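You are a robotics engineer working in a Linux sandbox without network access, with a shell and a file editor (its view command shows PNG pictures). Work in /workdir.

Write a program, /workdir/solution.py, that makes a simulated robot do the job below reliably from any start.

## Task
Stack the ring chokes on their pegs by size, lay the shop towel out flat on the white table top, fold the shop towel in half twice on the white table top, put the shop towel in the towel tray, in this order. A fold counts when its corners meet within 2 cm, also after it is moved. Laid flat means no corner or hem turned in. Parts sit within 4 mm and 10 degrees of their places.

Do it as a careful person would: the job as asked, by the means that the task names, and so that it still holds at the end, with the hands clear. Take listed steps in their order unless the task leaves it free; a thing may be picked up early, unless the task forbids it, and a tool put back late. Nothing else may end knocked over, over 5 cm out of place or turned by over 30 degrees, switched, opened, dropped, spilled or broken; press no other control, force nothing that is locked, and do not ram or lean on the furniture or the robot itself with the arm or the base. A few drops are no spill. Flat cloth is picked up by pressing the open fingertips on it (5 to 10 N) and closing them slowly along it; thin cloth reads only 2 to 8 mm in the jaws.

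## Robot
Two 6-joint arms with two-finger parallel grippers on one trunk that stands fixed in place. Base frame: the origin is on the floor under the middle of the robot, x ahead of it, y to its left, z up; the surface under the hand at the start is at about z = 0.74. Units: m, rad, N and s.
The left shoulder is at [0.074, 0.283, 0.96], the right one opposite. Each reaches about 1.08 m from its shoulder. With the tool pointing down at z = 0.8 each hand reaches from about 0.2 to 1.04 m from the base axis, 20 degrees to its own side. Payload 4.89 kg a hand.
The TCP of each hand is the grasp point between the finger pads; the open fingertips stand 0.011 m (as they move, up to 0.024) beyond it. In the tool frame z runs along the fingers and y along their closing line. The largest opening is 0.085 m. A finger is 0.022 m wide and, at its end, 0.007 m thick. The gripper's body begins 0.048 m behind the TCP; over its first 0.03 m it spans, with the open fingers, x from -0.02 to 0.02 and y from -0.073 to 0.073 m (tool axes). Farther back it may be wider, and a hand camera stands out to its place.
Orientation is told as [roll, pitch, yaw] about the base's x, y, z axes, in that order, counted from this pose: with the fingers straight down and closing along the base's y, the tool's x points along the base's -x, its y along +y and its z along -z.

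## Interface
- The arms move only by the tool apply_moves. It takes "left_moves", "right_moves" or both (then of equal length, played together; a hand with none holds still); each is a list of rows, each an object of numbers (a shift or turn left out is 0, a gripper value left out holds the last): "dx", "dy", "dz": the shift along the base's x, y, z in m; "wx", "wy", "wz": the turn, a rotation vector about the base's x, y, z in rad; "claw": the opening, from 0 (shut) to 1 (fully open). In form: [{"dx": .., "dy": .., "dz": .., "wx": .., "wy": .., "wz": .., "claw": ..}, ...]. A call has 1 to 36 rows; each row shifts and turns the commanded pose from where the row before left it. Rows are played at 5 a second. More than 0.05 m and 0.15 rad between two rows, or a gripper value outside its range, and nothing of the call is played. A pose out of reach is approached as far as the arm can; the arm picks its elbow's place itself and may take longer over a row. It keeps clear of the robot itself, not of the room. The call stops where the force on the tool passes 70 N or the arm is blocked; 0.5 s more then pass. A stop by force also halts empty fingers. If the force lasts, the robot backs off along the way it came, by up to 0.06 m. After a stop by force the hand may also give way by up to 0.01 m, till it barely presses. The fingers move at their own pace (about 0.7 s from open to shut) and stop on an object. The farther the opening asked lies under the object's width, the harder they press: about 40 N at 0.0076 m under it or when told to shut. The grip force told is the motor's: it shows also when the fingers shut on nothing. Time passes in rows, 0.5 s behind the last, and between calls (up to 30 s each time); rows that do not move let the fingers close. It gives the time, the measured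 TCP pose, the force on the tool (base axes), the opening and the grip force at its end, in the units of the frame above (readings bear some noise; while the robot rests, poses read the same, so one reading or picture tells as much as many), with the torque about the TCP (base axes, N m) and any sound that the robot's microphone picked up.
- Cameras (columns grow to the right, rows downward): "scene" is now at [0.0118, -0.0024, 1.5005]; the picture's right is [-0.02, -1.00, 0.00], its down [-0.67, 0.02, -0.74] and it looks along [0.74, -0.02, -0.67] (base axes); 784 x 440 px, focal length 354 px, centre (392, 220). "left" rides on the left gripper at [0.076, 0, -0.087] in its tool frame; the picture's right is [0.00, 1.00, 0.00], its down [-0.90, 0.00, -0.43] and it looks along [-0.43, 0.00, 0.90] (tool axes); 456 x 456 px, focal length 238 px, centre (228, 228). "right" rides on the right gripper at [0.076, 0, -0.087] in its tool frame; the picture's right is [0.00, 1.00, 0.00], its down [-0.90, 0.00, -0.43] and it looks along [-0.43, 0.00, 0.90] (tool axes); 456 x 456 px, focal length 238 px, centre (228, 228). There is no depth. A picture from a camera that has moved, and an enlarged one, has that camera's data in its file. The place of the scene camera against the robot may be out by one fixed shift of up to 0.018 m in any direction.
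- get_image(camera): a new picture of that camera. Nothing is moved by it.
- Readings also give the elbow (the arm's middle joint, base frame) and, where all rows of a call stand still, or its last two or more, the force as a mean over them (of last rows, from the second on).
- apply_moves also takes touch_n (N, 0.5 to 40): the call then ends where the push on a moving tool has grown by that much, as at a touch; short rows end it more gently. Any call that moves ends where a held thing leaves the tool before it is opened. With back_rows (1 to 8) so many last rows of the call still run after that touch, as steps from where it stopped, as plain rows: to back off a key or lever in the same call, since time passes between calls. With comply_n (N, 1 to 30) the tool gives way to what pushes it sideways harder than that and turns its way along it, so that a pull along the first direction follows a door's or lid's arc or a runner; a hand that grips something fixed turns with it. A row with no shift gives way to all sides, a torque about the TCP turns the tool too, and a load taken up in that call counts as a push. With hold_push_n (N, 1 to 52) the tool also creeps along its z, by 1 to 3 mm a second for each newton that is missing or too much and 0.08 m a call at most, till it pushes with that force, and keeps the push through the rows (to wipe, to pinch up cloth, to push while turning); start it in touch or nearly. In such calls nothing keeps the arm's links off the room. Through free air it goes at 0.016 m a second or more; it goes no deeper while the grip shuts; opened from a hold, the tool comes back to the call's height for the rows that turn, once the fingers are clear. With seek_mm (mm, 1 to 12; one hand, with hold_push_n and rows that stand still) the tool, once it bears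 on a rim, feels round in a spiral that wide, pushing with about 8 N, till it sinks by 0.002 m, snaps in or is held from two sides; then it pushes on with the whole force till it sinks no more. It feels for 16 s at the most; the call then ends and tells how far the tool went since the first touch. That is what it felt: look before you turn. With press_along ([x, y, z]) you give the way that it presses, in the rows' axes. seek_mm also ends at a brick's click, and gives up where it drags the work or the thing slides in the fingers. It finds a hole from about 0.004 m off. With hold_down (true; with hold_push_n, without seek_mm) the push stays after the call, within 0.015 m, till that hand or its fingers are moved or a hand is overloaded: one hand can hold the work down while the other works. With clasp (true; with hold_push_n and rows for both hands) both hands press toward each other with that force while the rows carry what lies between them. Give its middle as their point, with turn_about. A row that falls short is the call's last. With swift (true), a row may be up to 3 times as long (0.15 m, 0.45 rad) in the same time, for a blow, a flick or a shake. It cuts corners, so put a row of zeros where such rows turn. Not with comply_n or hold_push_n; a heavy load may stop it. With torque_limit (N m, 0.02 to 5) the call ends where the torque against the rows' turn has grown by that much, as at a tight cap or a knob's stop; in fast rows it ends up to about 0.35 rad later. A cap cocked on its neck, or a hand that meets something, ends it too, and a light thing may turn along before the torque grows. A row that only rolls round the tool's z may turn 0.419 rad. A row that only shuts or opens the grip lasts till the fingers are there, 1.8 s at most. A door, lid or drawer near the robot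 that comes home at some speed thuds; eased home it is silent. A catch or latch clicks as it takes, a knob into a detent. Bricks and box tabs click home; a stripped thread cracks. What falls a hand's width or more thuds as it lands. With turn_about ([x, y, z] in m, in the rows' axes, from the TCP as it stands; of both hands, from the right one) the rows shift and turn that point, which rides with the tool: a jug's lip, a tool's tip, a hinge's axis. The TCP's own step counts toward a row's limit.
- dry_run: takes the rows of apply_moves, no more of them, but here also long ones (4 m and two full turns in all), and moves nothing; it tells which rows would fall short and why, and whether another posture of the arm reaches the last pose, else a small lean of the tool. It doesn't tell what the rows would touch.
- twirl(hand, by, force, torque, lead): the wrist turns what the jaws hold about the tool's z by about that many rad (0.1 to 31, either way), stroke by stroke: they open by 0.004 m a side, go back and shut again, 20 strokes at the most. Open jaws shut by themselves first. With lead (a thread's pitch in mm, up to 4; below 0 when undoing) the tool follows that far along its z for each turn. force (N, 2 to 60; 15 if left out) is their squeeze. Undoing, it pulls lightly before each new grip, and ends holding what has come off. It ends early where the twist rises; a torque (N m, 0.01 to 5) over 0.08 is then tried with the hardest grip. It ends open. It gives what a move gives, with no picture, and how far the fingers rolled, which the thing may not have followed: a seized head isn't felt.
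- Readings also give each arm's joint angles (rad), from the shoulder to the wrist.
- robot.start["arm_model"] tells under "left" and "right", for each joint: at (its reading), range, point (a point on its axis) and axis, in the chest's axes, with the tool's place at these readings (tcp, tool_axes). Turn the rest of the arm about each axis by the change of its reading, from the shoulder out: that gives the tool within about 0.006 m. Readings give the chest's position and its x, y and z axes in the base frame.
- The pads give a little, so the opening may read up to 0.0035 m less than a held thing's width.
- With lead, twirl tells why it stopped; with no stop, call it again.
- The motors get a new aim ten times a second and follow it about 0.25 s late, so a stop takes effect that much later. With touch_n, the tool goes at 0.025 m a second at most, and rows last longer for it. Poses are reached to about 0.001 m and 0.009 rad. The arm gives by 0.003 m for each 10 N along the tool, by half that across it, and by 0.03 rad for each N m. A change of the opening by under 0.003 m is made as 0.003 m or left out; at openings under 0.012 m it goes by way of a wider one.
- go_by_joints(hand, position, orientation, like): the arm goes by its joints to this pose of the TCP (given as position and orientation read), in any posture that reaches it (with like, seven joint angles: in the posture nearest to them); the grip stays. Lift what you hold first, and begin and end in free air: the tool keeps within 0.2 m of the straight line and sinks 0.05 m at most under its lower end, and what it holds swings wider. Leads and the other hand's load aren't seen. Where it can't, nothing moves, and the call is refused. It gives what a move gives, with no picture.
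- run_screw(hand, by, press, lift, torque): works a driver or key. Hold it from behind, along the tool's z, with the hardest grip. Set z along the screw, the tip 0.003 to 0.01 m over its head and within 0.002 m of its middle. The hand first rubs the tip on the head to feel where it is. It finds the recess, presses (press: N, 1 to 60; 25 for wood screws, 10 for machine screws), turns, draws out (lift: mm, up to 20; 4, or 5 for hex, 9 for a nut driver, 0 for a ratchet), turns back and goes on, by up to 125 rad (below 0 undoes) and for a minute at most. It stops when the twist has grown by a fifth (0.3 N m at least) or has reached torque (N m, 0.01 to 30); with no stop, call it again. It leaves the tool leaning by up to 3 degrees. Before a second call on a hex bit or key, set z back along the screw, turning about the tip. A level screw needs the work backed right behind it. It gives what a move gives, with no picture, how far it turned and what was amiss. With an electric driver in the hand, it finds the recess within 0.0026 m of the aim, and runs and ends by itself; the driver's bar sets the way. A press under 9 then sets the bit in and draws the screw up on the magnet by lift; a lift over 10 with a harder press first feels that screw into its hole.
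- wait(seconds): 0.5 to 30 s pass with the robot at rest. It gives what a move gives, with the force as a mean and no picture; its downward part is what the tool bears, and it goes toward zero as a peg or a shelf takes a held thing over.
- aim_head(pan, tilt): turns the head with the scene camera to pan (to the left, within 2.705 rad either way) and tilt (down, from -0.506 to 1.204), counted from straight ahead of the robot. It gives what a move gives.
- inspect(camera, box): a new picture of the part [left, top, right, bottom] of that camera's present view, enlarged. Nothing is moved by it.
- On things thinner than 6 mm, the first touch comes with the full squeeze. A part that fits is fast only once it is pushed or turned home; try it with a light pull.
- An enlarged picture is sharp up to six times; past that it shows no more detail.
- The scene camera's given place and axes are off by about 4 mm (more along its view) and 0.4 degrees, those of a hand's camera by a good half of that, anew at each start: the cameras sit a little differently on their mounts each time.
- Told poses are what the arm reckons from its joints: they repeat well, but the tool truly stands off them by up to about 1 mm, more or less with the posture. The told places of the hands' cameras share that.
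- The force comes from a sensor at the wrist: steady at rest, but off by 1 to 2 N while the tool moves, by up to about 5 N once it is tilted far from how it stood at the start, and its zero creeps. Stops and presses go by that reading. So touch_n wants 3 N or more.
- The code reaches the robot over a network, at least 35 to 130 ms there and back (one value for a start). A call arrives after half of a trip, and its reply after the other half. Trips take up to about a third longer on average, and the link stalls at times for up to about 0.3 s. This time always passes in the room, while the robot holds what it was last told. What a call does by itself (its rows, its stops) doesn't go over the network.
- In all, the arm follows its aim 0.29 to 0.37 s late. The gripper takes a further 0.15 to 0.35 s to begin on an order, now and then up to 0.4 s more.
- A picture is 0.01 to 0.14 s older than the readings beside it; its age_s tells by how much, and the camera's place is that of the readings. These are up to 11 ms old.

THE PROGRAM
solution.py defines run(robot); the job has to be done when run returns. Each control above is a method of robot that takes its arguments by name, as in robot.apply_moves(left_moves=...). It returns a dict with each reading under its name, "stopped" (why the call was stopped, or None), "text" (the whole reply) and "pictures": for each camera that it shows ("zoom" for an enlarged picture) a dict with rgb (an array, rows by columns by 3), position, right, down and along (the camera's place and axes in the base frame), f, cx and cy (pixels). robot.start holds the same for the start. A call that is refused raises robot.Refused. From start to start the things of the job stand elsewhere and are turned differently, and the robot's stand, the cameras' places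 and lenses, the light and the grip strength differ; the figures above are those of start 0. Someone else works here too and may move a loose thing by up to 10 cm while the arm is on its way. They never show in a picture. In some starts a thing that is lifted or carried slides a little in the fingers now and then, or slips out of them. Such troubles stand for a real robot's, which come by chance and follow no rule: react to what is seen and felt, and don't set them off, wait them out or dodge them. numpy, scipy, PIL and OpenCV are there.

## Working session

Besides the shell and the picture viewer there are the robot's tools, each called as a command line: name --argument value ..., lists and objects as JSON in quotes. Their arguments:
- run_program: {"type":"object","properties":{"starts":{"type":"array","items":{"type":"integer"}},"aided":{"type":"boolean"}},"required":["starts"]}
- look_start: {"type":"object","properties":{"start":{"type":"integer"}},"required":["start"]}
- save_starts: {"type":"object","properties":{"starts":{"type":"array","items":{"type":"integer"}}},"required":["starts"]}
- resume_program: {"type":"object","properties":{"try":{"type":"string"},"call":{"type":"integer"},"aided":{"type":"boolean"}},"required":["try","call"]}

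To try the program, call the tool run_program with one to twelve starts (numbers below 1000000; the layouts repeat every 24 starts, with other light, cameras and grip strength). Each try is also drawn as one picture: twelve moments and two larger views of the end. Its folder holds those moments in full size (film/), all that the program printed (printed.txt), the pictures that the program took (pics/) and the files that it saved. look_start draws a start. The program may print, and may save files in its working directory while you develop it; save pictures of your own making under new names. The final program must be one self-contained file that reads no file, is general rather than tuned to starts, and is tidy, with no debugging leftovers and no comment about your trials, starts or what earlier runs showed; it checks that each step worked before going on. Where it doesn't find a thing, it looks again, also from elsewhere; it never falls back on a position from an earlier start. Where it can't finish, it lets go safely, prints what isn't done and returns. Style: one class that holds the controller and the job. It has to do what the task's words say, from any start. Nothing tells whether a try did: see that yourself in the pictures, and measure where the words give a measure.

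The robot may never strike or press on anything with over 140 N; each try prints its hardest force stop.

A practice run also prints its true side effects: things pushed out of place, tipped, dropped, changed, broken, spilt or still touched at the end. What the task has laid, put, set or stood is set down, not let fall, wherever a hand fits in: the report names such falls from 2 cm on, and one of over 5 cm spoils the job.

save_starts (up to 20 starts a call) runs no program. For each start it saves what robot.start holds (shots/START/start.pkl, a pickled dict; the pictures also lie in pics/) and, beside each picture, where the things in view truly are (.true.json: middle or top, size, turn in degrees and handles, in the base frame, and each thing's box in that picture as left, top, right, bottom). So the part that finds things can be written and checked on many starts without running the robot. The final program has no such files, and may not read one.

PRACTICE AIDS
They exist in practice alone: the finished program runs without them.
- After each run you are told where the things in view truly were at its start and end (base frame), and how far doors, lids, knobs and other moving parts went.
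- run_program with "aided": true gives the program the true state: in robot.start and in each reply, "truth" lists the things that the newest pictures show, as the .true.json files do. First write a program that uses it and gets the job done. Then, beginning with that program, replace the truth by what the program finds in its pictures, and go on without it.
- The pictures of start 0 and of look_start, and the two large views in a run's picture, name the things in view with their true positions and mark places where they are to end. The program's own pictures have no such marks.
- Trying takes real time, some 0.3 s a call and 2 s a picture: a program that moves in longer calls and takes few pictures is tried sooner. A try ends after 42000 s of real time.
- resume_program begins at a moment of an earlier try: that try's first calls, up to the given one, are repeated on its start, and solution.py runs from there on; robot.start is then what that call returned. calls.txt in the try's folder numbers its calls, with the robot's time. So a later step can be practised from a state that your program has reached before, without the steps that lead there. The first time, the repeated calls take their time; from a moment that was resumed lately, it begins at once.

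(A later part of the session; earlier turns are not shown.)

View /workdir/dev/v.png

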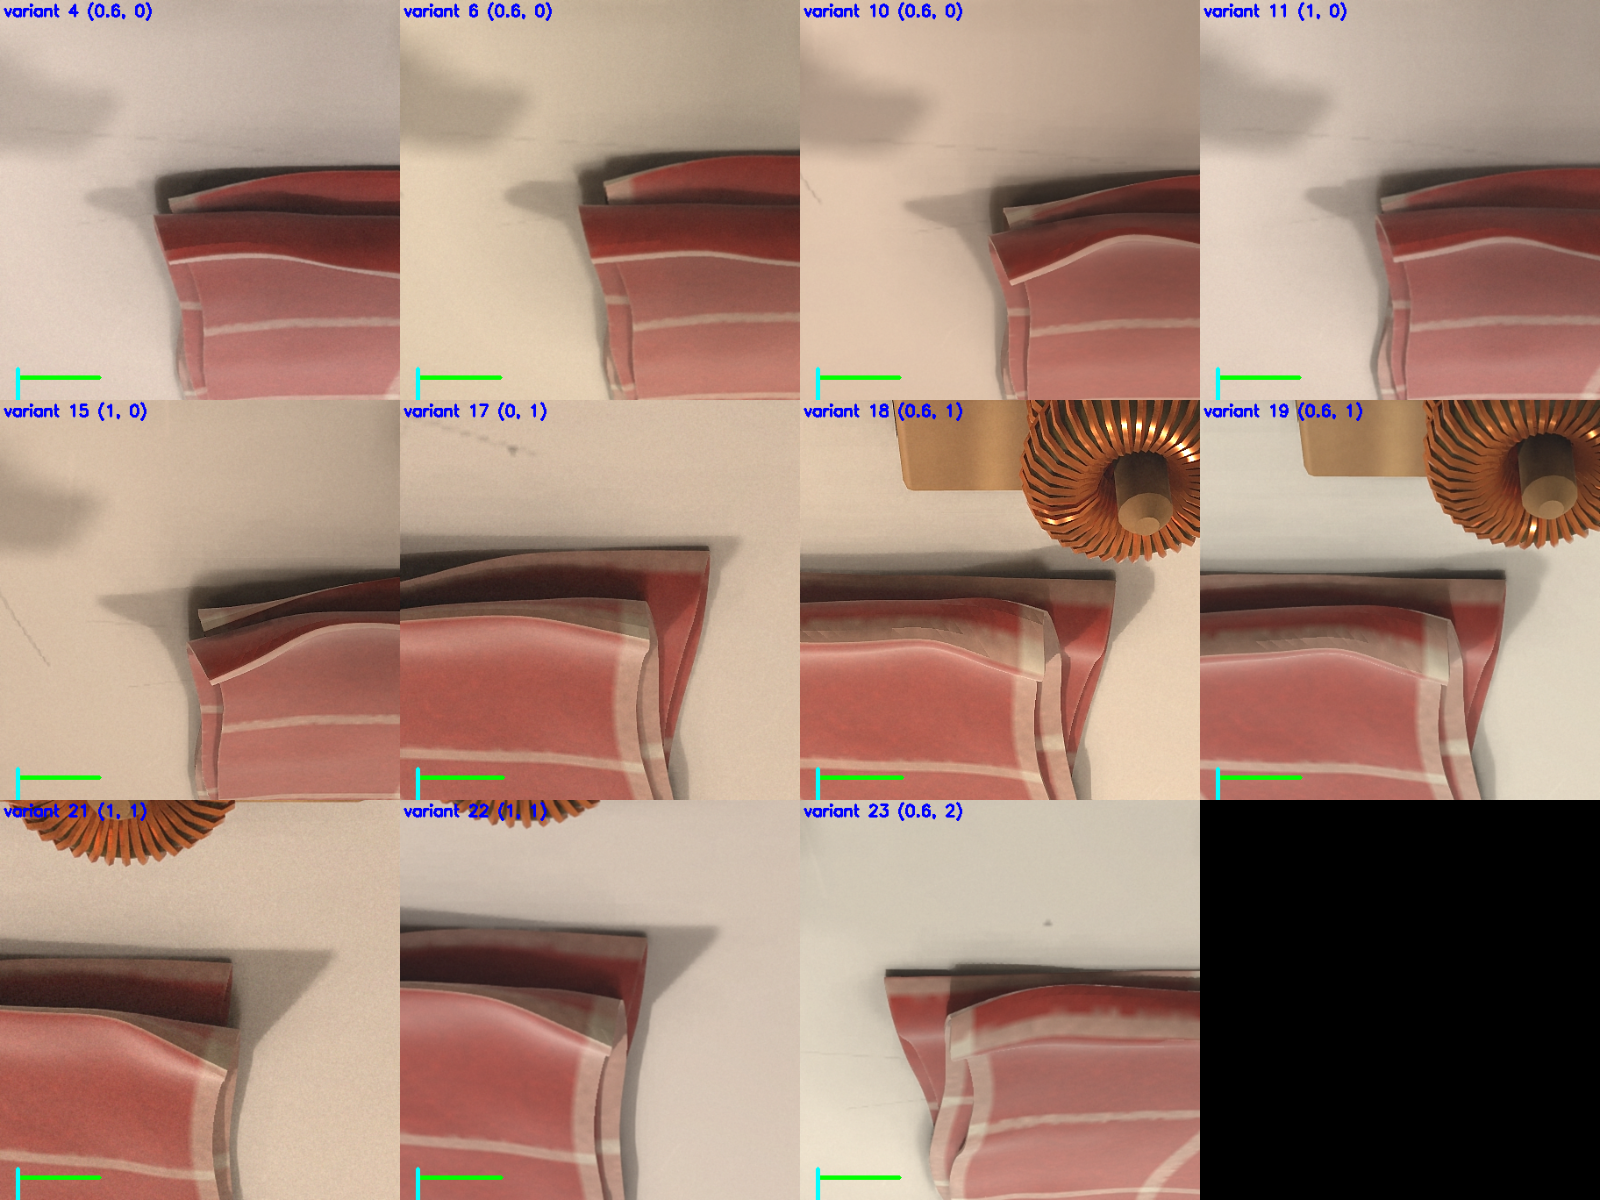

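View /workdir/dev/v2.png

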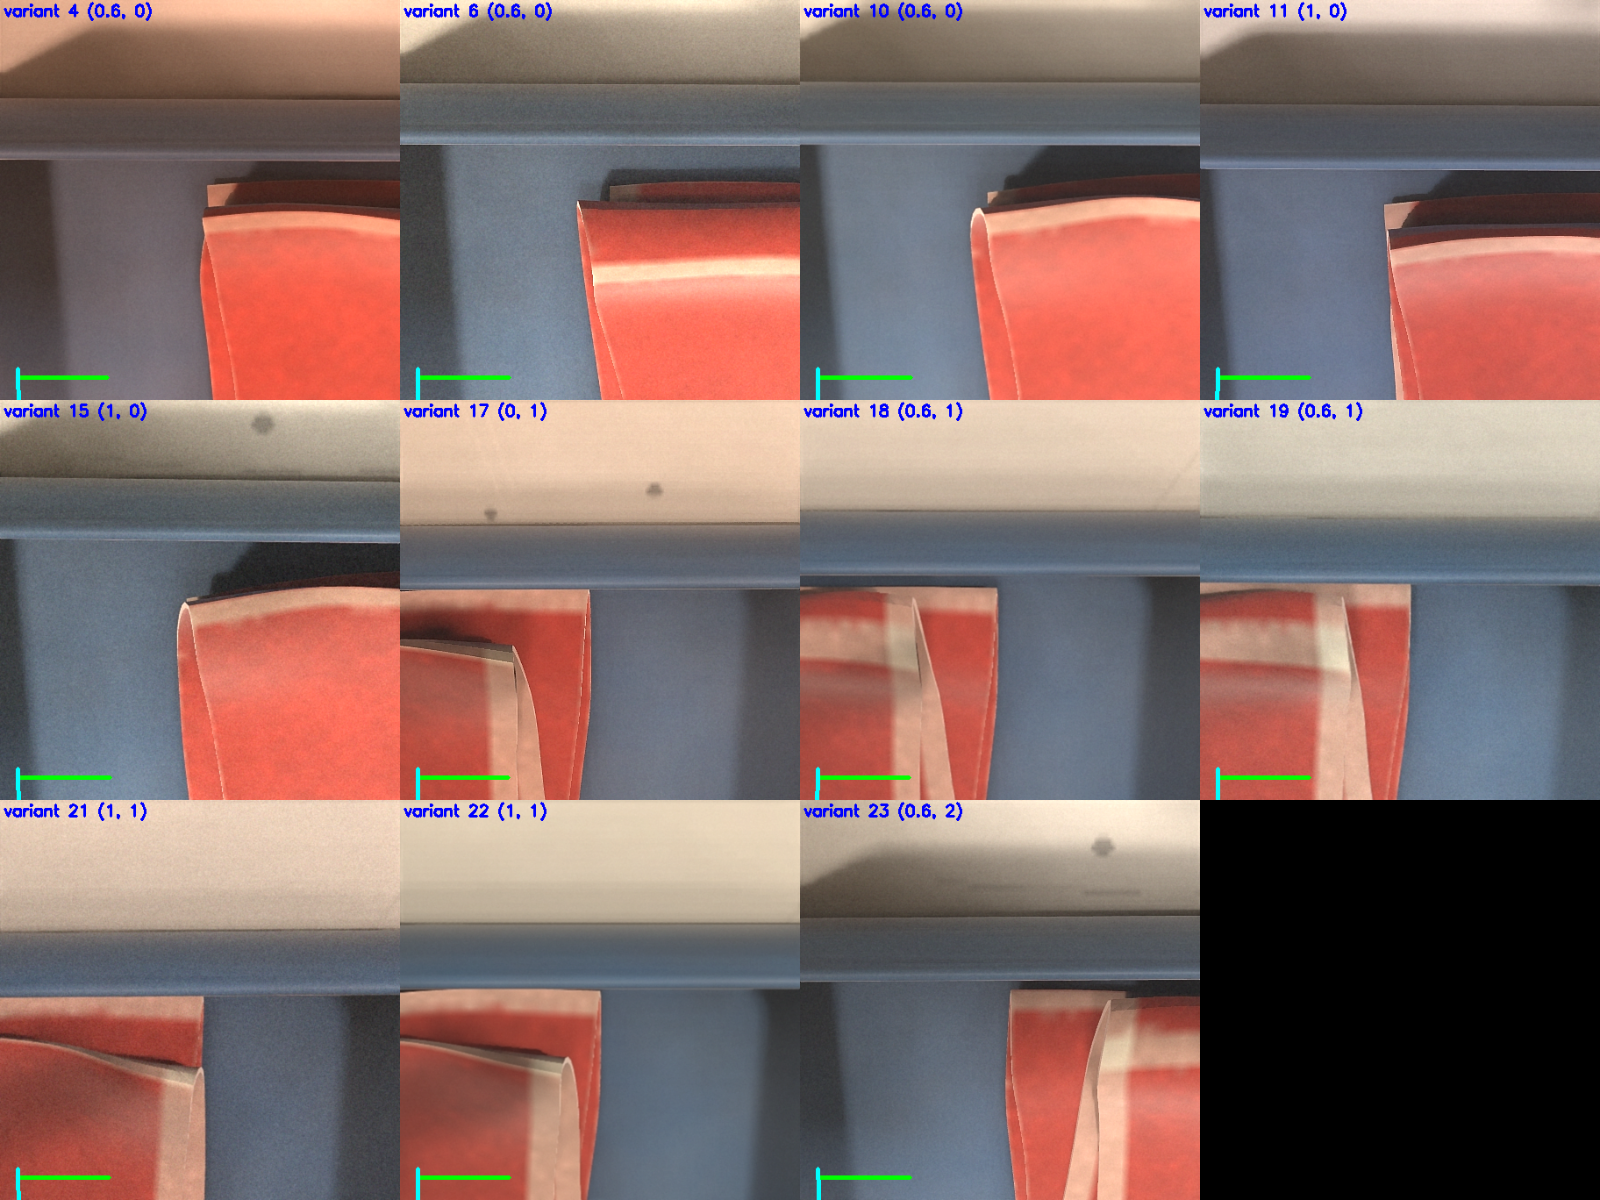

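```bash
cd /workdir; ls; ls dev | head -150; cat dev/mk.sh; wc -l dev/p_*.py
```

```text
__pycache__
dev
pics
runs
shots
solution.py
start0
base.py
bow.py
c1.py
c2.py
c3.py
c4.py
c5.py
cat.py
col.py
crop.py
e1.py
e2.py
e3.py
e4.py
ed.py
f1.py
f2.py
f3.py
f4.py
final_r31.py
g1.py
g2.py
g3.py
g4.py
g5.py
hc.py
ik.py
kin.py
lp.py
m0.png
m1.png
m_all.py
m_rings.py
mk.sh
mock.py
mont.py
off.py
old_head_r27.py
old_head_r30.py
old_main_r27.py
old_rings_r25.py
old_rings_r27.py
old_towel_pinch.py
old_towel_q1.py
old_towel_q2.py
old_towel_q3.py
old_towel_q4.py
old_towel_q5.py
old_towel_q6.py
old_towel_q7.py
ov.py
p_core.py
p_dev.py
p_head.py
p_main.py
p_rings.py
p_towel.py
rel.py
sc.py
seq.py
sk.py
st.py
stages.py
sum1.py
t1.py
t10.py
t11.py
t12.py
t13.py
t14.py
t15.py
t16.py
t17.py
t18.py
t19.py
t2.py
t20.py
t3.py
t4.py
t5.py
t6.py
t7.py
t8.py
t9.py
takes.py
top.py
tr.py
tv.py
v.png
v2.png
v26.py
v27.py
v33.py
v34.py
variant.json
x1.py
x2.py
x3.py
x4.py
x5.py
x6.py
x7.py
x8.py
x_base.py
x_base2.py
x_quick.py
#!/bin/bash
# mk.sh [extra.py] : dev build with logging ;  mk.sh final : stripped build
cd /workdir/dev
if [ "$1" = final ]; then
  cat p_head.py p_core.py p_rings.py p_towel.py p_main.py | grep -v '# DEV' > ../solution.py
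else
  cat p_head.py p_core.py p_rings.py p_towel.py p_main.py p_dev.py "$@" > ../solution.py
fi
cd /tmp && python3 - <<'PY'
import ast, re, importlib.util
src = open('/workdir/solution.py').read()
spec = importlib.util.spec_from_file_location('s', '/workdir/solution.py'); m = importlib.util.module_from_spec(spec); spec.loader.exec_module(m)
attrs = set(re.findall(r'self\.(\w+)\(', src))
missing = [a for a in attrs if not hasattr(m.Job, a)]
assert not missing, missing
print('built', len(src.split('\n')), 'lines; all', len(attrs), 'called methods exist')
PY
  257 dev/p_core.py
   66 dev/p_dev.py
  220 dev/p_head.py
   54 dev/p_main.py
  395 dev/p_rings.py
  458 dev/p_towel.py
 1450 total
```

```bash
cd /workdir; cat dev/p_towel.py
```

```text
    # ---------------------------------------------------------------- seeing the towel

    @staticmethod
    def towel_in(view):
        """The towel in a top view, with its corners: near left, near right, far right, far left."""
        mask = cloth_mask(view)
        if not mask.any():
            return None
        outline = outline_of(view, mask)
        box = cv2.boxPoints(cv2.minAreaRect(outline.astype(np.float32)))
        angle = (bearing(box[1] - box[0]) + np.pi / 4) % (np.pi / 2) - np.pi / 4
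        indices = [int((outline @ heading(angle + np.pi * (3 + 2 * k) / 4)).argmax()) for k in range(4)]
        corners = outline[indices]
        return SimpleNamespace(view=view, mask=mask, outline=outline, indices=indices, corners=corners,
                               sides=np.linalg.norm(np.roll(corners, -1, axis=0) - corners, axis=1),
                               area=mask.sum() * view.cell ** 2, middle=view.xy[mask].mean(axis=0))

    def see_towel(self, layers=1):
        """Look at the towel where it last lay; look over the whole table if it isn't all there."""
        for _ in range(3):
            if self.towel_spot is not None:
                pic = self.look_around("scene", self.towel_spot, 0.31)
                towel = self.towel_in(top_view(pic, self.towel_spot, 0.31, self.table_z + LAYER * min(layers, 3), 0.001))
                if towel and np.abs(towel.outline - self.towel_spot).max() < 0.3:
                    self.towel_spot = towel.middle
                    return towel
            middle, half = self.table.mean(axis=0), np.ptp(self.table, axis=0) / 2 + 0.05
            towel = self.towel_in(top_view(self.look_around("scene", middle, half), middle, half, self.table_z, 0.002))
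            self.towel_spot = (towel.outline.min(axis=0) + towel.outline.max(axis=0)) / 2 if towel else None
        raise RuntimeError("the shop towel was not found")

    @staticmethod
    def shape_errors(towel, length, width):
        """How far an outline is from a rectangle: in its sides, at its corners and along its hems."""
        hull = cv2.convexHull(towel.outline.astype(np.float32))
        return SimpleNamespace(
            sides=towel.sides - (width, length, width, length), area=towel.area / (length * width),
            tips=np.array([missing_tip(towel.outline, index) for index in towel.indices]),
            dent=max(cv2.pointPolygonTest(hull, tuple(map(float, point)), True) for point in towel.outline[::5]))

    def lies_flat(self, towel):
        errors = self.shape_errors(towel, TOWEL_LENGTH, TOWEL_WIDTH)
        print("  shape", np.round(errors.sides * 1000), round(errors.area, 3), np.round(errors.tips * 1000), round(errors.dent * 1000), self.vs_towel(towel))  # DEV
        return (-0.014 < errors.sides.min() and errors.sides.max() < 0.025 and errors.area > 0.97
                and errors.tips.max() < 0.01 and errors.dent < 0.025)

    def lies_folded(self, towel, length, width):
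        errors = self.shape_errors(towel, length, width)
        print("  folded", np.round(errors.sides * 1000), round(errors.area, 3), np.round(errors.tips * 1000), round(errors.dent * 1000), self.state([]), self.vs_towel())  # DEV
        return -0.03 < errors.sides.min() and errors.sides.max() < 0.05 and 0.9 < errors.area < 1.35

    def see_tray(self):
        """The tray's middle, the way of its long side and its half sizes."""
        middle, half = self.table.mean(axis=0), np.ptp(self.table, axis=0) / 2
        for _ in range(2):
            pic = self.look_around("scene", middle, half)
            foot, rim = (self.table_view(pic, middle, half, self.table_z + height, 0.002) for height in (0, TRAY_HEIGHT))
            parts = blobs(morph(is_blue(foot.colours) & is_blue(rim.colours), cv2.MORPH_CLOSE, 3), 500)
            if parts:
                box = cv2.boxPoints(cv2.minAreaRect(rim.xy[np.any(parts, axis=0)].astype(np.float32))).astype(float)
                short, long = sorted((box[1] - box[0], box[2] - box[1]), key=np.linalg.norm)
                return SimpleNamespace(middle=box.mean(axis=0), along=unit(long) * np.sign(long[0]), corners=box,
                                       half=np.array([np.linalg.norm(long), np.linalg.norm(short)]) / 2)
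            self.face_table()
        raise RuntimeError("the towel tray was not found")

    def see_workplace(self):
        """Find the tray and the table's near edge in front of the free room beside it."""
        self.park()
        self.tray = self.see_tray()
        middle, half = np.array([self.table[0, 0], self.lane(0.2)]), np.array([0.03, 0.3])
        view = top_view(self.look_around("scene", middle, half), middle, half, self.table_z, 0.0005)
        yellow = np.nanmedian(view.colours[..., 1], axis=1)
        self.edge = view.xy[np.flatnonzero(yellow > yellow.max() / 2)[-1], 0, 0] + view.cell / 2

    def feel_edge(self):
        """Touch the table's edge with a lower finger, beside the tray, where no cloth hangs."""
        y = self.tray.corners[:, 1].max()
        self.travel({"right": self.hem_pose("right", (self.edge - 0.012, y), -0.01)}, opening=HEM_OPENING, height=0.06)
        if not self.move({"right": [self.shifted("right", (0.025, 0, 0))]}, step=0.002, touch_n=3):
            raise RuntimeError("the table's edge was not felt where it was seen")
        self.felt_edge = self.pose("right")[0] - self.hem_pose("right", (0, y), 0)[0] - PAD_GIVE
        print("  felt", round(self.felt_edge, 4), round(self.edge, 4), self.force("right"))  # DEV
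        self.move({"right": [self.shifted("right", (-0.01, 0, 0))]}, rest=0)
        self.park()

    def lane(self, half_width):
        """Where, across the table, both hands best work on something so wide, clear of the peg board."""
        return min(0.0, self.board.middle[1] - self.board.half[1] - half_width - 0.035)

    # ---------------------------------------------------------------- sliding cloth

    def reaching(self, hand, pose, direction=None):
        reached = self.within_reach(hand, pose, direction)
        if reached is None:
            raise RuntimeError(f"{np.round(pose[:3], 2)} is out of the {hand} hand's reach")
        return reached

    def drag(self, spots, pivot, stages):
        """Press fingertips on the towel and slide it so that a pivot passes (place, turn) stages.

        Two hands press with shut fingers; one hand alone spreads its fingers, to steer the cloth.
        """
        opening = 0 if len(spots) > 1 else FULL_OPENING
        places, turns = np.array([pivot] + [place for place, _ in stages]), [0] + [turn for _, turn in stages]
        rows = np.maximum(np.linalg.norm(np.diff(places, axis=0), axis=1) / 0.015, np.abs(np.diff(turns)) / 0.07)
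        marks = np.r_[0, np.cumsum(np.ceil(rows + 1e-6))]
        steps = np.transpose([np.interp(np.arange(marks[-1] + 1), marks, part) for part in (*places.T, turns)])
        paths = {}
        for hand, spot in spots.items():
            yaw, lean = -SIDE[hand] * np.pi / 2 * (not opening) - turns[-1] / 2, (0, 0)
            tips = [(np.r_[step[:2] + turned(spot - pivot, step[2]), self.table_z + 0.005], yaw + step[2]) for step in steps]
            for tip in tips:
                lean = self.reaching(hand, pose_at(*tip, lean))[4:]
            paths[hand] = np.array([pose_at(*tip, lean, tip_length(max(opening, 0.013))) for tip in tips])
        self.park([hand for hand in HANDS if hand not in spots])
        self.travel({hand: self.reaching(hand, path[0] + (0, 0, 0.03, 0, 0, 0)) for hand, path in paths.items()},
                    opening=opening, height=0.07)
        self.follow({hand: path[:1] for hand, path in paths.items()}, step=0.01, rest=0)
        press = dict(hold_push_n=5, press_along=DOWN)
        self.play({hand: [{}] * 6 for hand in spots}, **press)
        print("  press", self.state(spots), [round(self.force(h)[2], 1) for h in spots])  # DEV
        for hand, path in paths.items():
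            path[:, 2] = self.pose(hand)[2]
        self.follow(paths, rest=2, **press)
        print("  slid", self.state(spots), self.now["stopped"])  # DEV
        self.follow({hand: [self.reaching(hand, self.shifted(hand, (0, 0, 0.03)))] for hand in spots}, step=0.015, rest=0)
        self.park()

    @staticmethod
    def inside(towel, depth):
        """The points of the towel that lie at least so far within its outline."""
        depths = ndimage.distance_transform_edt(towel.mask) * towel.view.cell
        return towel.view.xy[depths > min(depth, depths.max() / 2)]

    @staticmethod
    def facing(towel, side):
        """The turn that brings a side (0 near, 1 right, 2 far, 3 left) round to face the robot."""
        way = towel.corners[side] - towel.corners[(side + 1) % 4]
        return (np.pi / 2 - bearing(way) + np.pi + 0.8) % (2 * np.pi) - np.pi - 0.8

    def turn_towel(self, towel, side, depth):
        """Turn the towel's right (1) or left (3) side to the robot, with the hands pressed on opposite corners."""
        middle, turn = towel.corners.mean(axis=0), self.facing(towel, side)
        free = np.array([self.tray.corners[:, 1].max(), self.board.middle[1] - self.board.half[1]])
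        radius = np.linalg.norm(towel.outline - middle, axis=1).max()
        room = np.array([self.edge + radius + 0.015, max(self.lane(radius - 0.025), free.mean())])
        after = np.array([turned(corner - middle, turn) for corner in towel.corners])
        goal = (self.edge - after[:, 0].min() + 0.015, self.lane(after[:, 1].max()) - 0.015)
        inner = self.inside(towel, depth)
        inner = inner[np.linalg.norm(inner - middle, axis=1) < np.ptp(free) / 2 - 0.035]
        corners = towel.corners[[0, 2] if side == 1 else [3, 1]]
        spots = {hand: nearest(inner, corner) for hand, corner in zip(HANDS, corners)}
        self.drag(spots, middle, [(room, 0), (room, 0.6 * turn), (goal, turn)])

    def draw_back(self, towel):
        """Pull an overhanging towel back on the table by its far side; pushed, cloth would only buckle."""
        inner = self.inside(towel, 0.025)
        spots = {hand: nearest(inner, np.minimum(corner, (self.edge + 0.38, np.inf)))
                 for hand, corner in zip(HANDS, towel.corners[:1:-1])}
        shift = np.clip(self.edge + 0.015 - towel.outline[:, 0].min(), 0.015, 0.08)
        print("  draw back", round(shift, 3))  # DEV
        self.drag(spots, towel.middle, [(towel.middle + shift * AHEAD, 0)])

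    def hem_spots(self, towel, layers):
        """Where the left and the right hand take the near hem.

        One crease stands up, so that its end seems farther; of two, the lower one ends short of the upper.
        """
        hem = np.roll(towel.outline, -towel.indices[0], axis=0)[:(towel.indices[1] - towel.indices[0]) % len(towel.outline)]
        way = unit(towel.corners[1] - towel.corners[0])
        spots = np.array([hem[np.argsort(np.abs(hem @ way - mark))[:12]].mean(axis=0)
                          for mark in towel.corners[:2] @ way + (MARGIN, -MARGIN)])
        spots[1 - self.hem_end, 0] -= 0.005 * (layers == 2)
        spots[self.hem_end, 0] += 0.004 * (layers == 4)
        return spots

    def bring_hem_over(self, layers, overhang):
        """Tow the towel by its near corners till they stand out past the table's edge.

        A corner that curls up or droops is hard to place, so each further attempt is given more leeway.
        """
        goal = self.edge - overhang
        for leeway in (0, 0, 0.002, 0.004, 0.006, 0.008, 0.01, 0.012, 0.014):
            towel = self.see_towel(layers)
            ends = self.hem_spots(towel, layers)
            print("  ends", np.round(np.ravel(ends) * 1000), self.vs_towel())  # DEV
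            if ends[:, 0].min() < goal - 0.012 - leeway:
                self.draw_back(towel)
                continue
            if ends[:, 0].max() < goal + 0.006 + leeway:
                return towel
            inward = -left_of(unit(ends[0] - ends[1]))
            inner = self.inside(towel, 0.016)
            inner = inner[(inner - ends[0]) @ inward > overhang + 0.014]
            spots = {hand: nearest(inner, end + 0.035 * inward) for hand, end in zip(HANDS, ends)}
            middle, lane = ends.mean(axis=0), self.lane(gap(*ends) / 2 + MARGIN)
            y = np.clip(middle[1], lane - 0.03, lane) if layers == 1 and middle[0] > self.edge else middle[1]
            xs = np.minimum(ends[:, 0], goal + leeway / 2)
            self.drag(spots, middle, [((xs.mean(), y), -bearing(inward) - (xs[0] - xs[1]) / gap(*ends))])
        raise RuntimeError("the shop towel could not be slid to the table's edge")

    # ---------------------------------------------------------------- holding cloth

    def holds_cloth(self):
        return all(0.0003 < self.opening(hand) < 0.02 for hand in HANDS)

    def hem_pose(self, hand, spot, height):
        """The open hand, leaned to take a hem, with its lower fingertip at some height over a spot."""
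        middle = np.r_[spot, self.table_z + height] + HEM_OPENING / 2 * np.array([np.cos(HEM_LEAN), 0, np.sin(HEM_LEAN)])
        return pose_at(middle, -SIDE[hand] * np.pi / 2, (HEM_LEAN, 0), tip_length(HEM_OPENING))

    def shut_from_above(self):
        """Shut the leaned jaws while the lower fingertips keep their places."""
        rows, goals = {}, {}
        for hand in HANDS:
            before = self.opening(hand)
            shift = (-before / 2 * np.array([np.cos(HEM_LEAN), 0, np.sin(HEM_LEAN)])
                     - finger_axis(self.pose(hand)) * (TIP - tip_length(before)))
            goals[hand] = [self.shifted(hand, shift)]
            rows[hand] = [dict(zip(ROW_KEYS, map(float, shift / 6)), claw=float(width / FULL_OPENING))
                          for width in np.linspace(before, 0, 7)[1:]]
        if self.play(rows):
            self.move(goals, step=0.01)
        self.grip(HANDS, 0)

    def take_hem(self, layers, reading=None):
        """Slide the near hem over the table's edge, lift it on the lower fingers and shut the upper ones on it."""
        def poses(*marks):
            return {hand: [self.hem_pose(hand, (self.felt_edge + x, spot[1]), height) for x, height in marks]
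                    for hand, spot in zip(HANDS, self.hem_spots(towel, layers))}

        (thinnest, thickest), overhang = reading or HEM_READING[layers], OVERHANG[layers]
        for _ in range(4):
            towel = self.bring_hem_over(layers, overhang)
            self.travel({hand: path[0] for hand, path in poses((-0.04, -0.03)).items()}, opening=HEM_OPENING, height=0.06)
            if not self.move(poses((-0.005, -0.03), (-0.004, 0.005), (-0.002, 0.006)), step=0.008):
                self.shut_from_above()
                self.peek("take")  # DEV
                if all(thinnest < self.opening(hand) < thickest for hand in HANDS):
                    return towel
            overhang += 0.003 if min(map(self.opening, HANDS)) <= thinnest else -0.002
            self.grip(HANDS, HEM_OPENING / 2)
            self.move({hand: [self.shifted(hand, (-0.04, 0, 0.01))] for hand in HANDS}, step=0.01, rest=0)
            self.park()
            self.draw_back(self.see_towel(layers))
            thinnest, thickest = 0.9 * thinnest, 1.1 * thickest
        raise RuntimeError("the shop towel could not be taken by its hem")

    def lead(self, paths, step=0.03, rest=1):
        """Lead the fingertips through (spot, height, lean) marks; tells whether both hands still hold the cloth."""
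        poses = {}
        for hand, marks in paths.items():
            yaw = -SIDE[hand] * np.pi / 2
            poses[hand] = np.array([self.reaching(hand, pose_at(np.r_[spot, self.table_z + height], yaw, (lean, 0)), AHEAD)
                                    for spot, height, lean in marks])
            poses[hand][:, 2] += FINGER * np.sin(poses[hand][:, 4])
        if self.follow(poses, step=step, rest=rest):
            raise RuntimeError("a hand was stopped while it carried the shop towel")
        return self.holds_cloth()

    def let_go(self, way=1):
        """Open the jaws away from the robot or towards it, so that the hem tips over that way."""
        opened, clear = {}, {}
        for hand in HANDS:
            pose, tip = self.pose(hand), self.tip(hand)
            tip = tip + HEM_OPENING / 2 * np.array([way * np.cos(pose[4]), 0, np.sin(pose[4])])
            opened[hand] = [self.reaching(hand, pose_at(tip, pose[3], pose[4:]), AHEAD)]
            clear[hand] = [self.reaching(hand, opened[hand][0] + (way * 0.005, 0, 0.05, 0, 0, 0), AHEAD)]
        self.move(opened, step=0.0025, opening=HEM_OPENING, gradually=True)
        self.follow(clear, step=0.012, opening=HEM_OPENING, rest=0)
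        self.park()

    # ---------------------------------------------------------------- laying the towel flat

    def span(self):
        return gap(self.tip("left")[:2], self.tip("right")[:2])

    @staticmethod
    def abreast(marks, y, span):
        """The paths of two hands that hold a hem across the table, from (x, height, lean) marks."""
        return {hand: [((x, y + side * span / 2), height, lean) for x, height, lean in marks] for hand, side in SIDE.items()}

    def raise_hem(self, slack):
        """Lift the held hem off the table's edge and bring the fingers upright."""
        marks = [(self.edge + 0.005, 0.025, 0.8), (self.edge + 0.03, 0.08, 0)]
        return self.lead(self.abreast(marks, (self.tip("left") + self.tip("right"))[1] / 2, self.span() - slack))

    def lay_back(self):
        """Lower a hem that one hand has lost, where it was taken."""
        print("  lay back", self.state(HANDS))  # DEV
        self.lead({hand: [((self.edge + 0.035, self.tip(hand)[1]), HOVER, 0.4)] for hand in HANDS})
        self.let_go(-1)

    def draw_taut(self):
        """Part the hands till the hem between them is just taut; tells whether both still hold it."""
        def pull():
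            self.play({hand: [{}] * 3 for hand in HANDS})
            return (self.force("right") - self.force("left")) @ across / 2

        def part(distance, **options):
            self.move({hand: [self.shifted(hand, side * distance / 2 * across)] for hand, side in SIDE.items()},
                      step=0.0025, rest=0, **options)

        across = np.r_[unit((self.tip("left") - self.tip("right"))[:2]), 0]
        slack = np.clip(pull(), -1, 1)
        for _ in range(6):
            part(TOWEL_LENGTH + 0.02 - self.span(), touch_n=3)
            tension = pull() - slack
            print("  taut", round(self.span(), 4), round(tension, 1), round(slack, 1))  # DEV
            if tension > 1.2 or not self.holds_cloth() or self.span() > TOWEL_LENGTH + 0.015:
                break
        part(-np.clip(0.006 * np.log(max(tension, 1.5) / 1.5), 0, 0.02))
        return self.holds_cloth()

    def spread_towel(self):
        """Hang the towel from its two near corners and trail it onto the table, away from the robot."""
        self.take_hem(1, reading=(0.0003, 0.02))
        if not (self.raise_hem(0.005) and self.draw_taut()):
            return self.lay_back()
        span, y = self.span(), self.lane(self.span() / 2 + MARGIN)
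        drop = (TOWEL_LENGTH if span < TOWEL_WIDTH else TOWEL_WIDTH) - BITE
        start, end = self.edge - 0.05, self.edge + drop + (0.004 if span < TOWEL_WIDTH else 0.04)
        self.lead(self.abreast([(self.edge + 0.04, drop + 0.04, 0), (start, drop + 0.04, 0)], y, span), step=0.04, rest=3)
        marks = [(start + part * drop, max(height * drop + 0.012, HOVER), 0) for part, height in TRAIL]
        self.lead(self.abreast(marks + [(end, HOVER, 0)], y, span))
        self.peek("laid")  # DEV
        self.let_go()

    def lay_flat(self):
        """Spread and turn the towel till it is seen to lie flat on the top, its long sides pointing away."""
        for _ in range(14):
            towel = self.see_towel()
            across, along = towel.sides[::2].mean(), towel.sides[1::2].mean()
            drawn_out = (towel.area > 0.8 * TOWEL_LENGTH * TOWEL_WIDTH
                         and along > (TOWEL_WIDTH if across > along else TOWEL_LENGTH) - 0.02)
            if self.lies_flat(towel):
                if towel.outline[:, 0].min() > self.edge + 0.002:
                    return
                self.draw_back(towel)
            elif drawn_out and (across > along or across < TOWEL_WIDTH - 0.015):
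                self.turn_towel(towel, 1, 0.025)
            else:
                self.spread_towel()
        raise RuntimeError("the shop towel could not be spread")

    # ---------------------------------------------------------------- folding

    def fold_ends(self, towel, layers, starts):
        """Where the hands let go of the near hem, so that it lands on the far one.

        The second fold is led along the first crease, which runs truer than the stacked hems;
        these droop over the table's edge and then seem to stand out farther than they do.
        """
        corners, hem = towel.corners, self.hem_spots(towel, layers) + (self.felt_edge - self.edge, 0)
        if layers == 1:
            way = unit(unit(corners[3] - corners[1]) + unit(corners[2] - corners[0]))
            middle = hem.mean(axis=0) @ way + (towel.sides[1::2].mean() + TOWEL_LENGTH) / 4
        else:
            onward = 1 - 2 * self.hem_end
            way = direction(stretch(towel.outline, towel.indices[1 - self.hem_end], 0.04 * onward, 0.31 * onward))
            near = max(hem[self.hem_end] @ way, starts[self.hem_end] @ way - BITE - 0.004)
            middle = (near + corners[3 - self.hem_end] @ way) / 2
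        return starts + np.outer(2 * (middle - starts @ way) - SPRING[layers], way)

    def fold(self, layers):
        """Lay the near corners on the far ones, or back again if a hand loses its corner on the way."""
        towel = self.take_hem(layers)
        starts = np.array([self.tip(hand)[:2] for hand in HANDS])
        ends = self.fold_ends(towel, layers, starts)
        span = gap(*starts) + 0.004
        starts, ends = (pair.mean(axis=0) + np.outer((0.5, -0.5), span * unit(pair[0] - pair[1])) for pair in (starts, ends))
        print("  plan", np.round(np.r_[ends.ravel(), towel.corners.ravel(), self.felt_edge - self.edge] * 1000))  # DEV
        paths = {hand: [(start + part * (end - start), max(rise * gap(start, end) / 2 + 0.012, HOVER + LAYER * layers), lean)
                        for part, rise, lean in ARCH]
                 for hand, start, end in zip(HANDS, starts, ends)}
        if not self.lead(paths):
            self.lead({hand: marks[:0:-1] for hand, marks in paths.items()})
            return self.lay_back()
        self.peek("over", True)  # DEV
        self.let_go()

    def fold_once(self):
        """Fold the flat towel. It is a little skew, so one side of its upper half falls short of the lower."""
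        corners = self.see_towel().corners
        self.hem_end = int(gap(*corners[::2]) > gap(*corners[1::2]))
        self.fold(1)
        return self.lies_folded(self.see_towel(2), TOWEL_LENGTH / 2, TOWEL_WIDTH)

    def fold_again(self):
        """Turn the side that falls short to the robot and fold it across; the inner layer gains as it is folded."""
        self.turn_towel(self.see_towel(2), 3 - 2 * self.hem_end, 0.035)
        for _ in range(3):
            if not self.lies_folded(self.see_towel(2), TOWEL_WIDTH, TOWEL_LENGTH / 2):
                break
            self.fold(2)
        return self.lies_folded(self.see_towel(4), TOWEL_WIDTH / 2, TOWEL_LENGTH / 2)

    # ---------------------------------------------------------------- filling the tray

    def slide_tray(self, y):
        """Push the tray across the table, with the right hand's spread fingers, till its middle is at y."""
        for _ in range(4):
            tray = self.see_tray()
            shift = y - tray.middle[1]
            print("  tray", np.round(np.r_[tray.middle, tray.half, bearing(tray.along)] * 1000), self.vs_tray())  # DEV
            if abs(shift) < 0.015:
                return tray
            way = np.sign(shift) * left_of(tray.along)
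            touch = tray.middle - way * (tray.half[1] + 0.011)
            start, end, clear = (pose_at(np.r_[spot, self.table_z + 0.018], bearing(left_of(tray.along)), beyond=tip_length(FULL_OPENING))
                                 for spot in (touch - 0.015 * way, touch + (0, shift), touch + (0, shift) - 0.01 * way))
            self.travel({"right": start + (0, 0, 0.03, 0, 0, 0)}, opening=FULL_OPENING, height=0.07)
            self.move({"right": [start, end, clear]}, step=0.012, rest=0)
            self.park()
        raise RuntimeError("the towel tray could not be slid to its place")

    def trail_into(self, tray):
        """Take the folded towel by its open side and trail it into the tray, towards the robot."""
        packet = self.take_hem(4)
        y, span = (self.tip("left") + self.tip("right"))[1] / 2, self.span() + 0.003
        drop, far = TOWEL_WIDTH / 2 - BITE - 0.005, tray.middle[0] + tray.half[0] - 0.035
        if not (self.raise_hem(-0.003) and self.lead(self.abreast([(self.edge + 0.1, drop + 0.075, 0)], y, span), rest=0)):
            self.lead(self.abreast([(self.edge + 0.03 + drop, drop, 0)], y, span))
            return self.lay_back()
        y += tray.middle[1] - (packet.outline[:, 1].min() + packet.outline[:, 1].max()) / 2
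        self.lead(self.abreast([(far, drop + 0.07, 0.3)], y, span), step=0.02, rest=4)
        self.peek("hang")  # DEV
        marks = [(far - part * drop, max(height * drop + 0.002, HOVER), 0.3 + 0.45 * part) for part, height in TRAIL]
        self.lead(self.abreast(marks + [(far - drop - 0.02, HOVER, 0.75)], y, span), step=0.012)
        self.peek("in", True)  # DEV
        self.let_go(-1)

    def lies_in_tray(self):
        packet, tray = self.see_towel(4), self.see_tray()
        spots = (packet.outline - tray.middle) @ np.transpose([tray.along, left_of(tray.along)])
        print("  within", np.round((np.abs(spots).max(axis=0) - tray.half) * 1000))  # DEV
        return (np.abs(spots) < tray.half + 0.015).all()

    def put_in_tray(self):
        """Both hands don't reach the tray where it stands, so it is slid near, filled and slid back."""
        self.tray = self.see_tray()
        try:
            for open_side in (2, 0, 0):
                packet = self.see_towel(4)
                if not self.lies_folded(packet, TOWEL_WIDTH / 2, TOWEL_LENGTH / 2):
                    break
                middle, turn = packet.corners.mean(axis=0), self.facing(packet, open_side)
                goal = np.array([self.edge + 0.11, self.lane(0) + 0.07])
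                self.drag({"right": middle}, middle, [(middle, turn), (goal, turn)])
                self.trail_into(self.slide_tray(goal[1] - TOWEL_LENGTH / 4 - 0.04 - self.tray.half[1]))
                if self.lies_in_tray():
                    return self.lies_folded(self.see_towel(4), TOWEL_WIDTH / 2, TOWEL_LENGTH / 2)
            return False
        finally:
            self.release()
            self.slide_tray(self.tray.middle[1])
```

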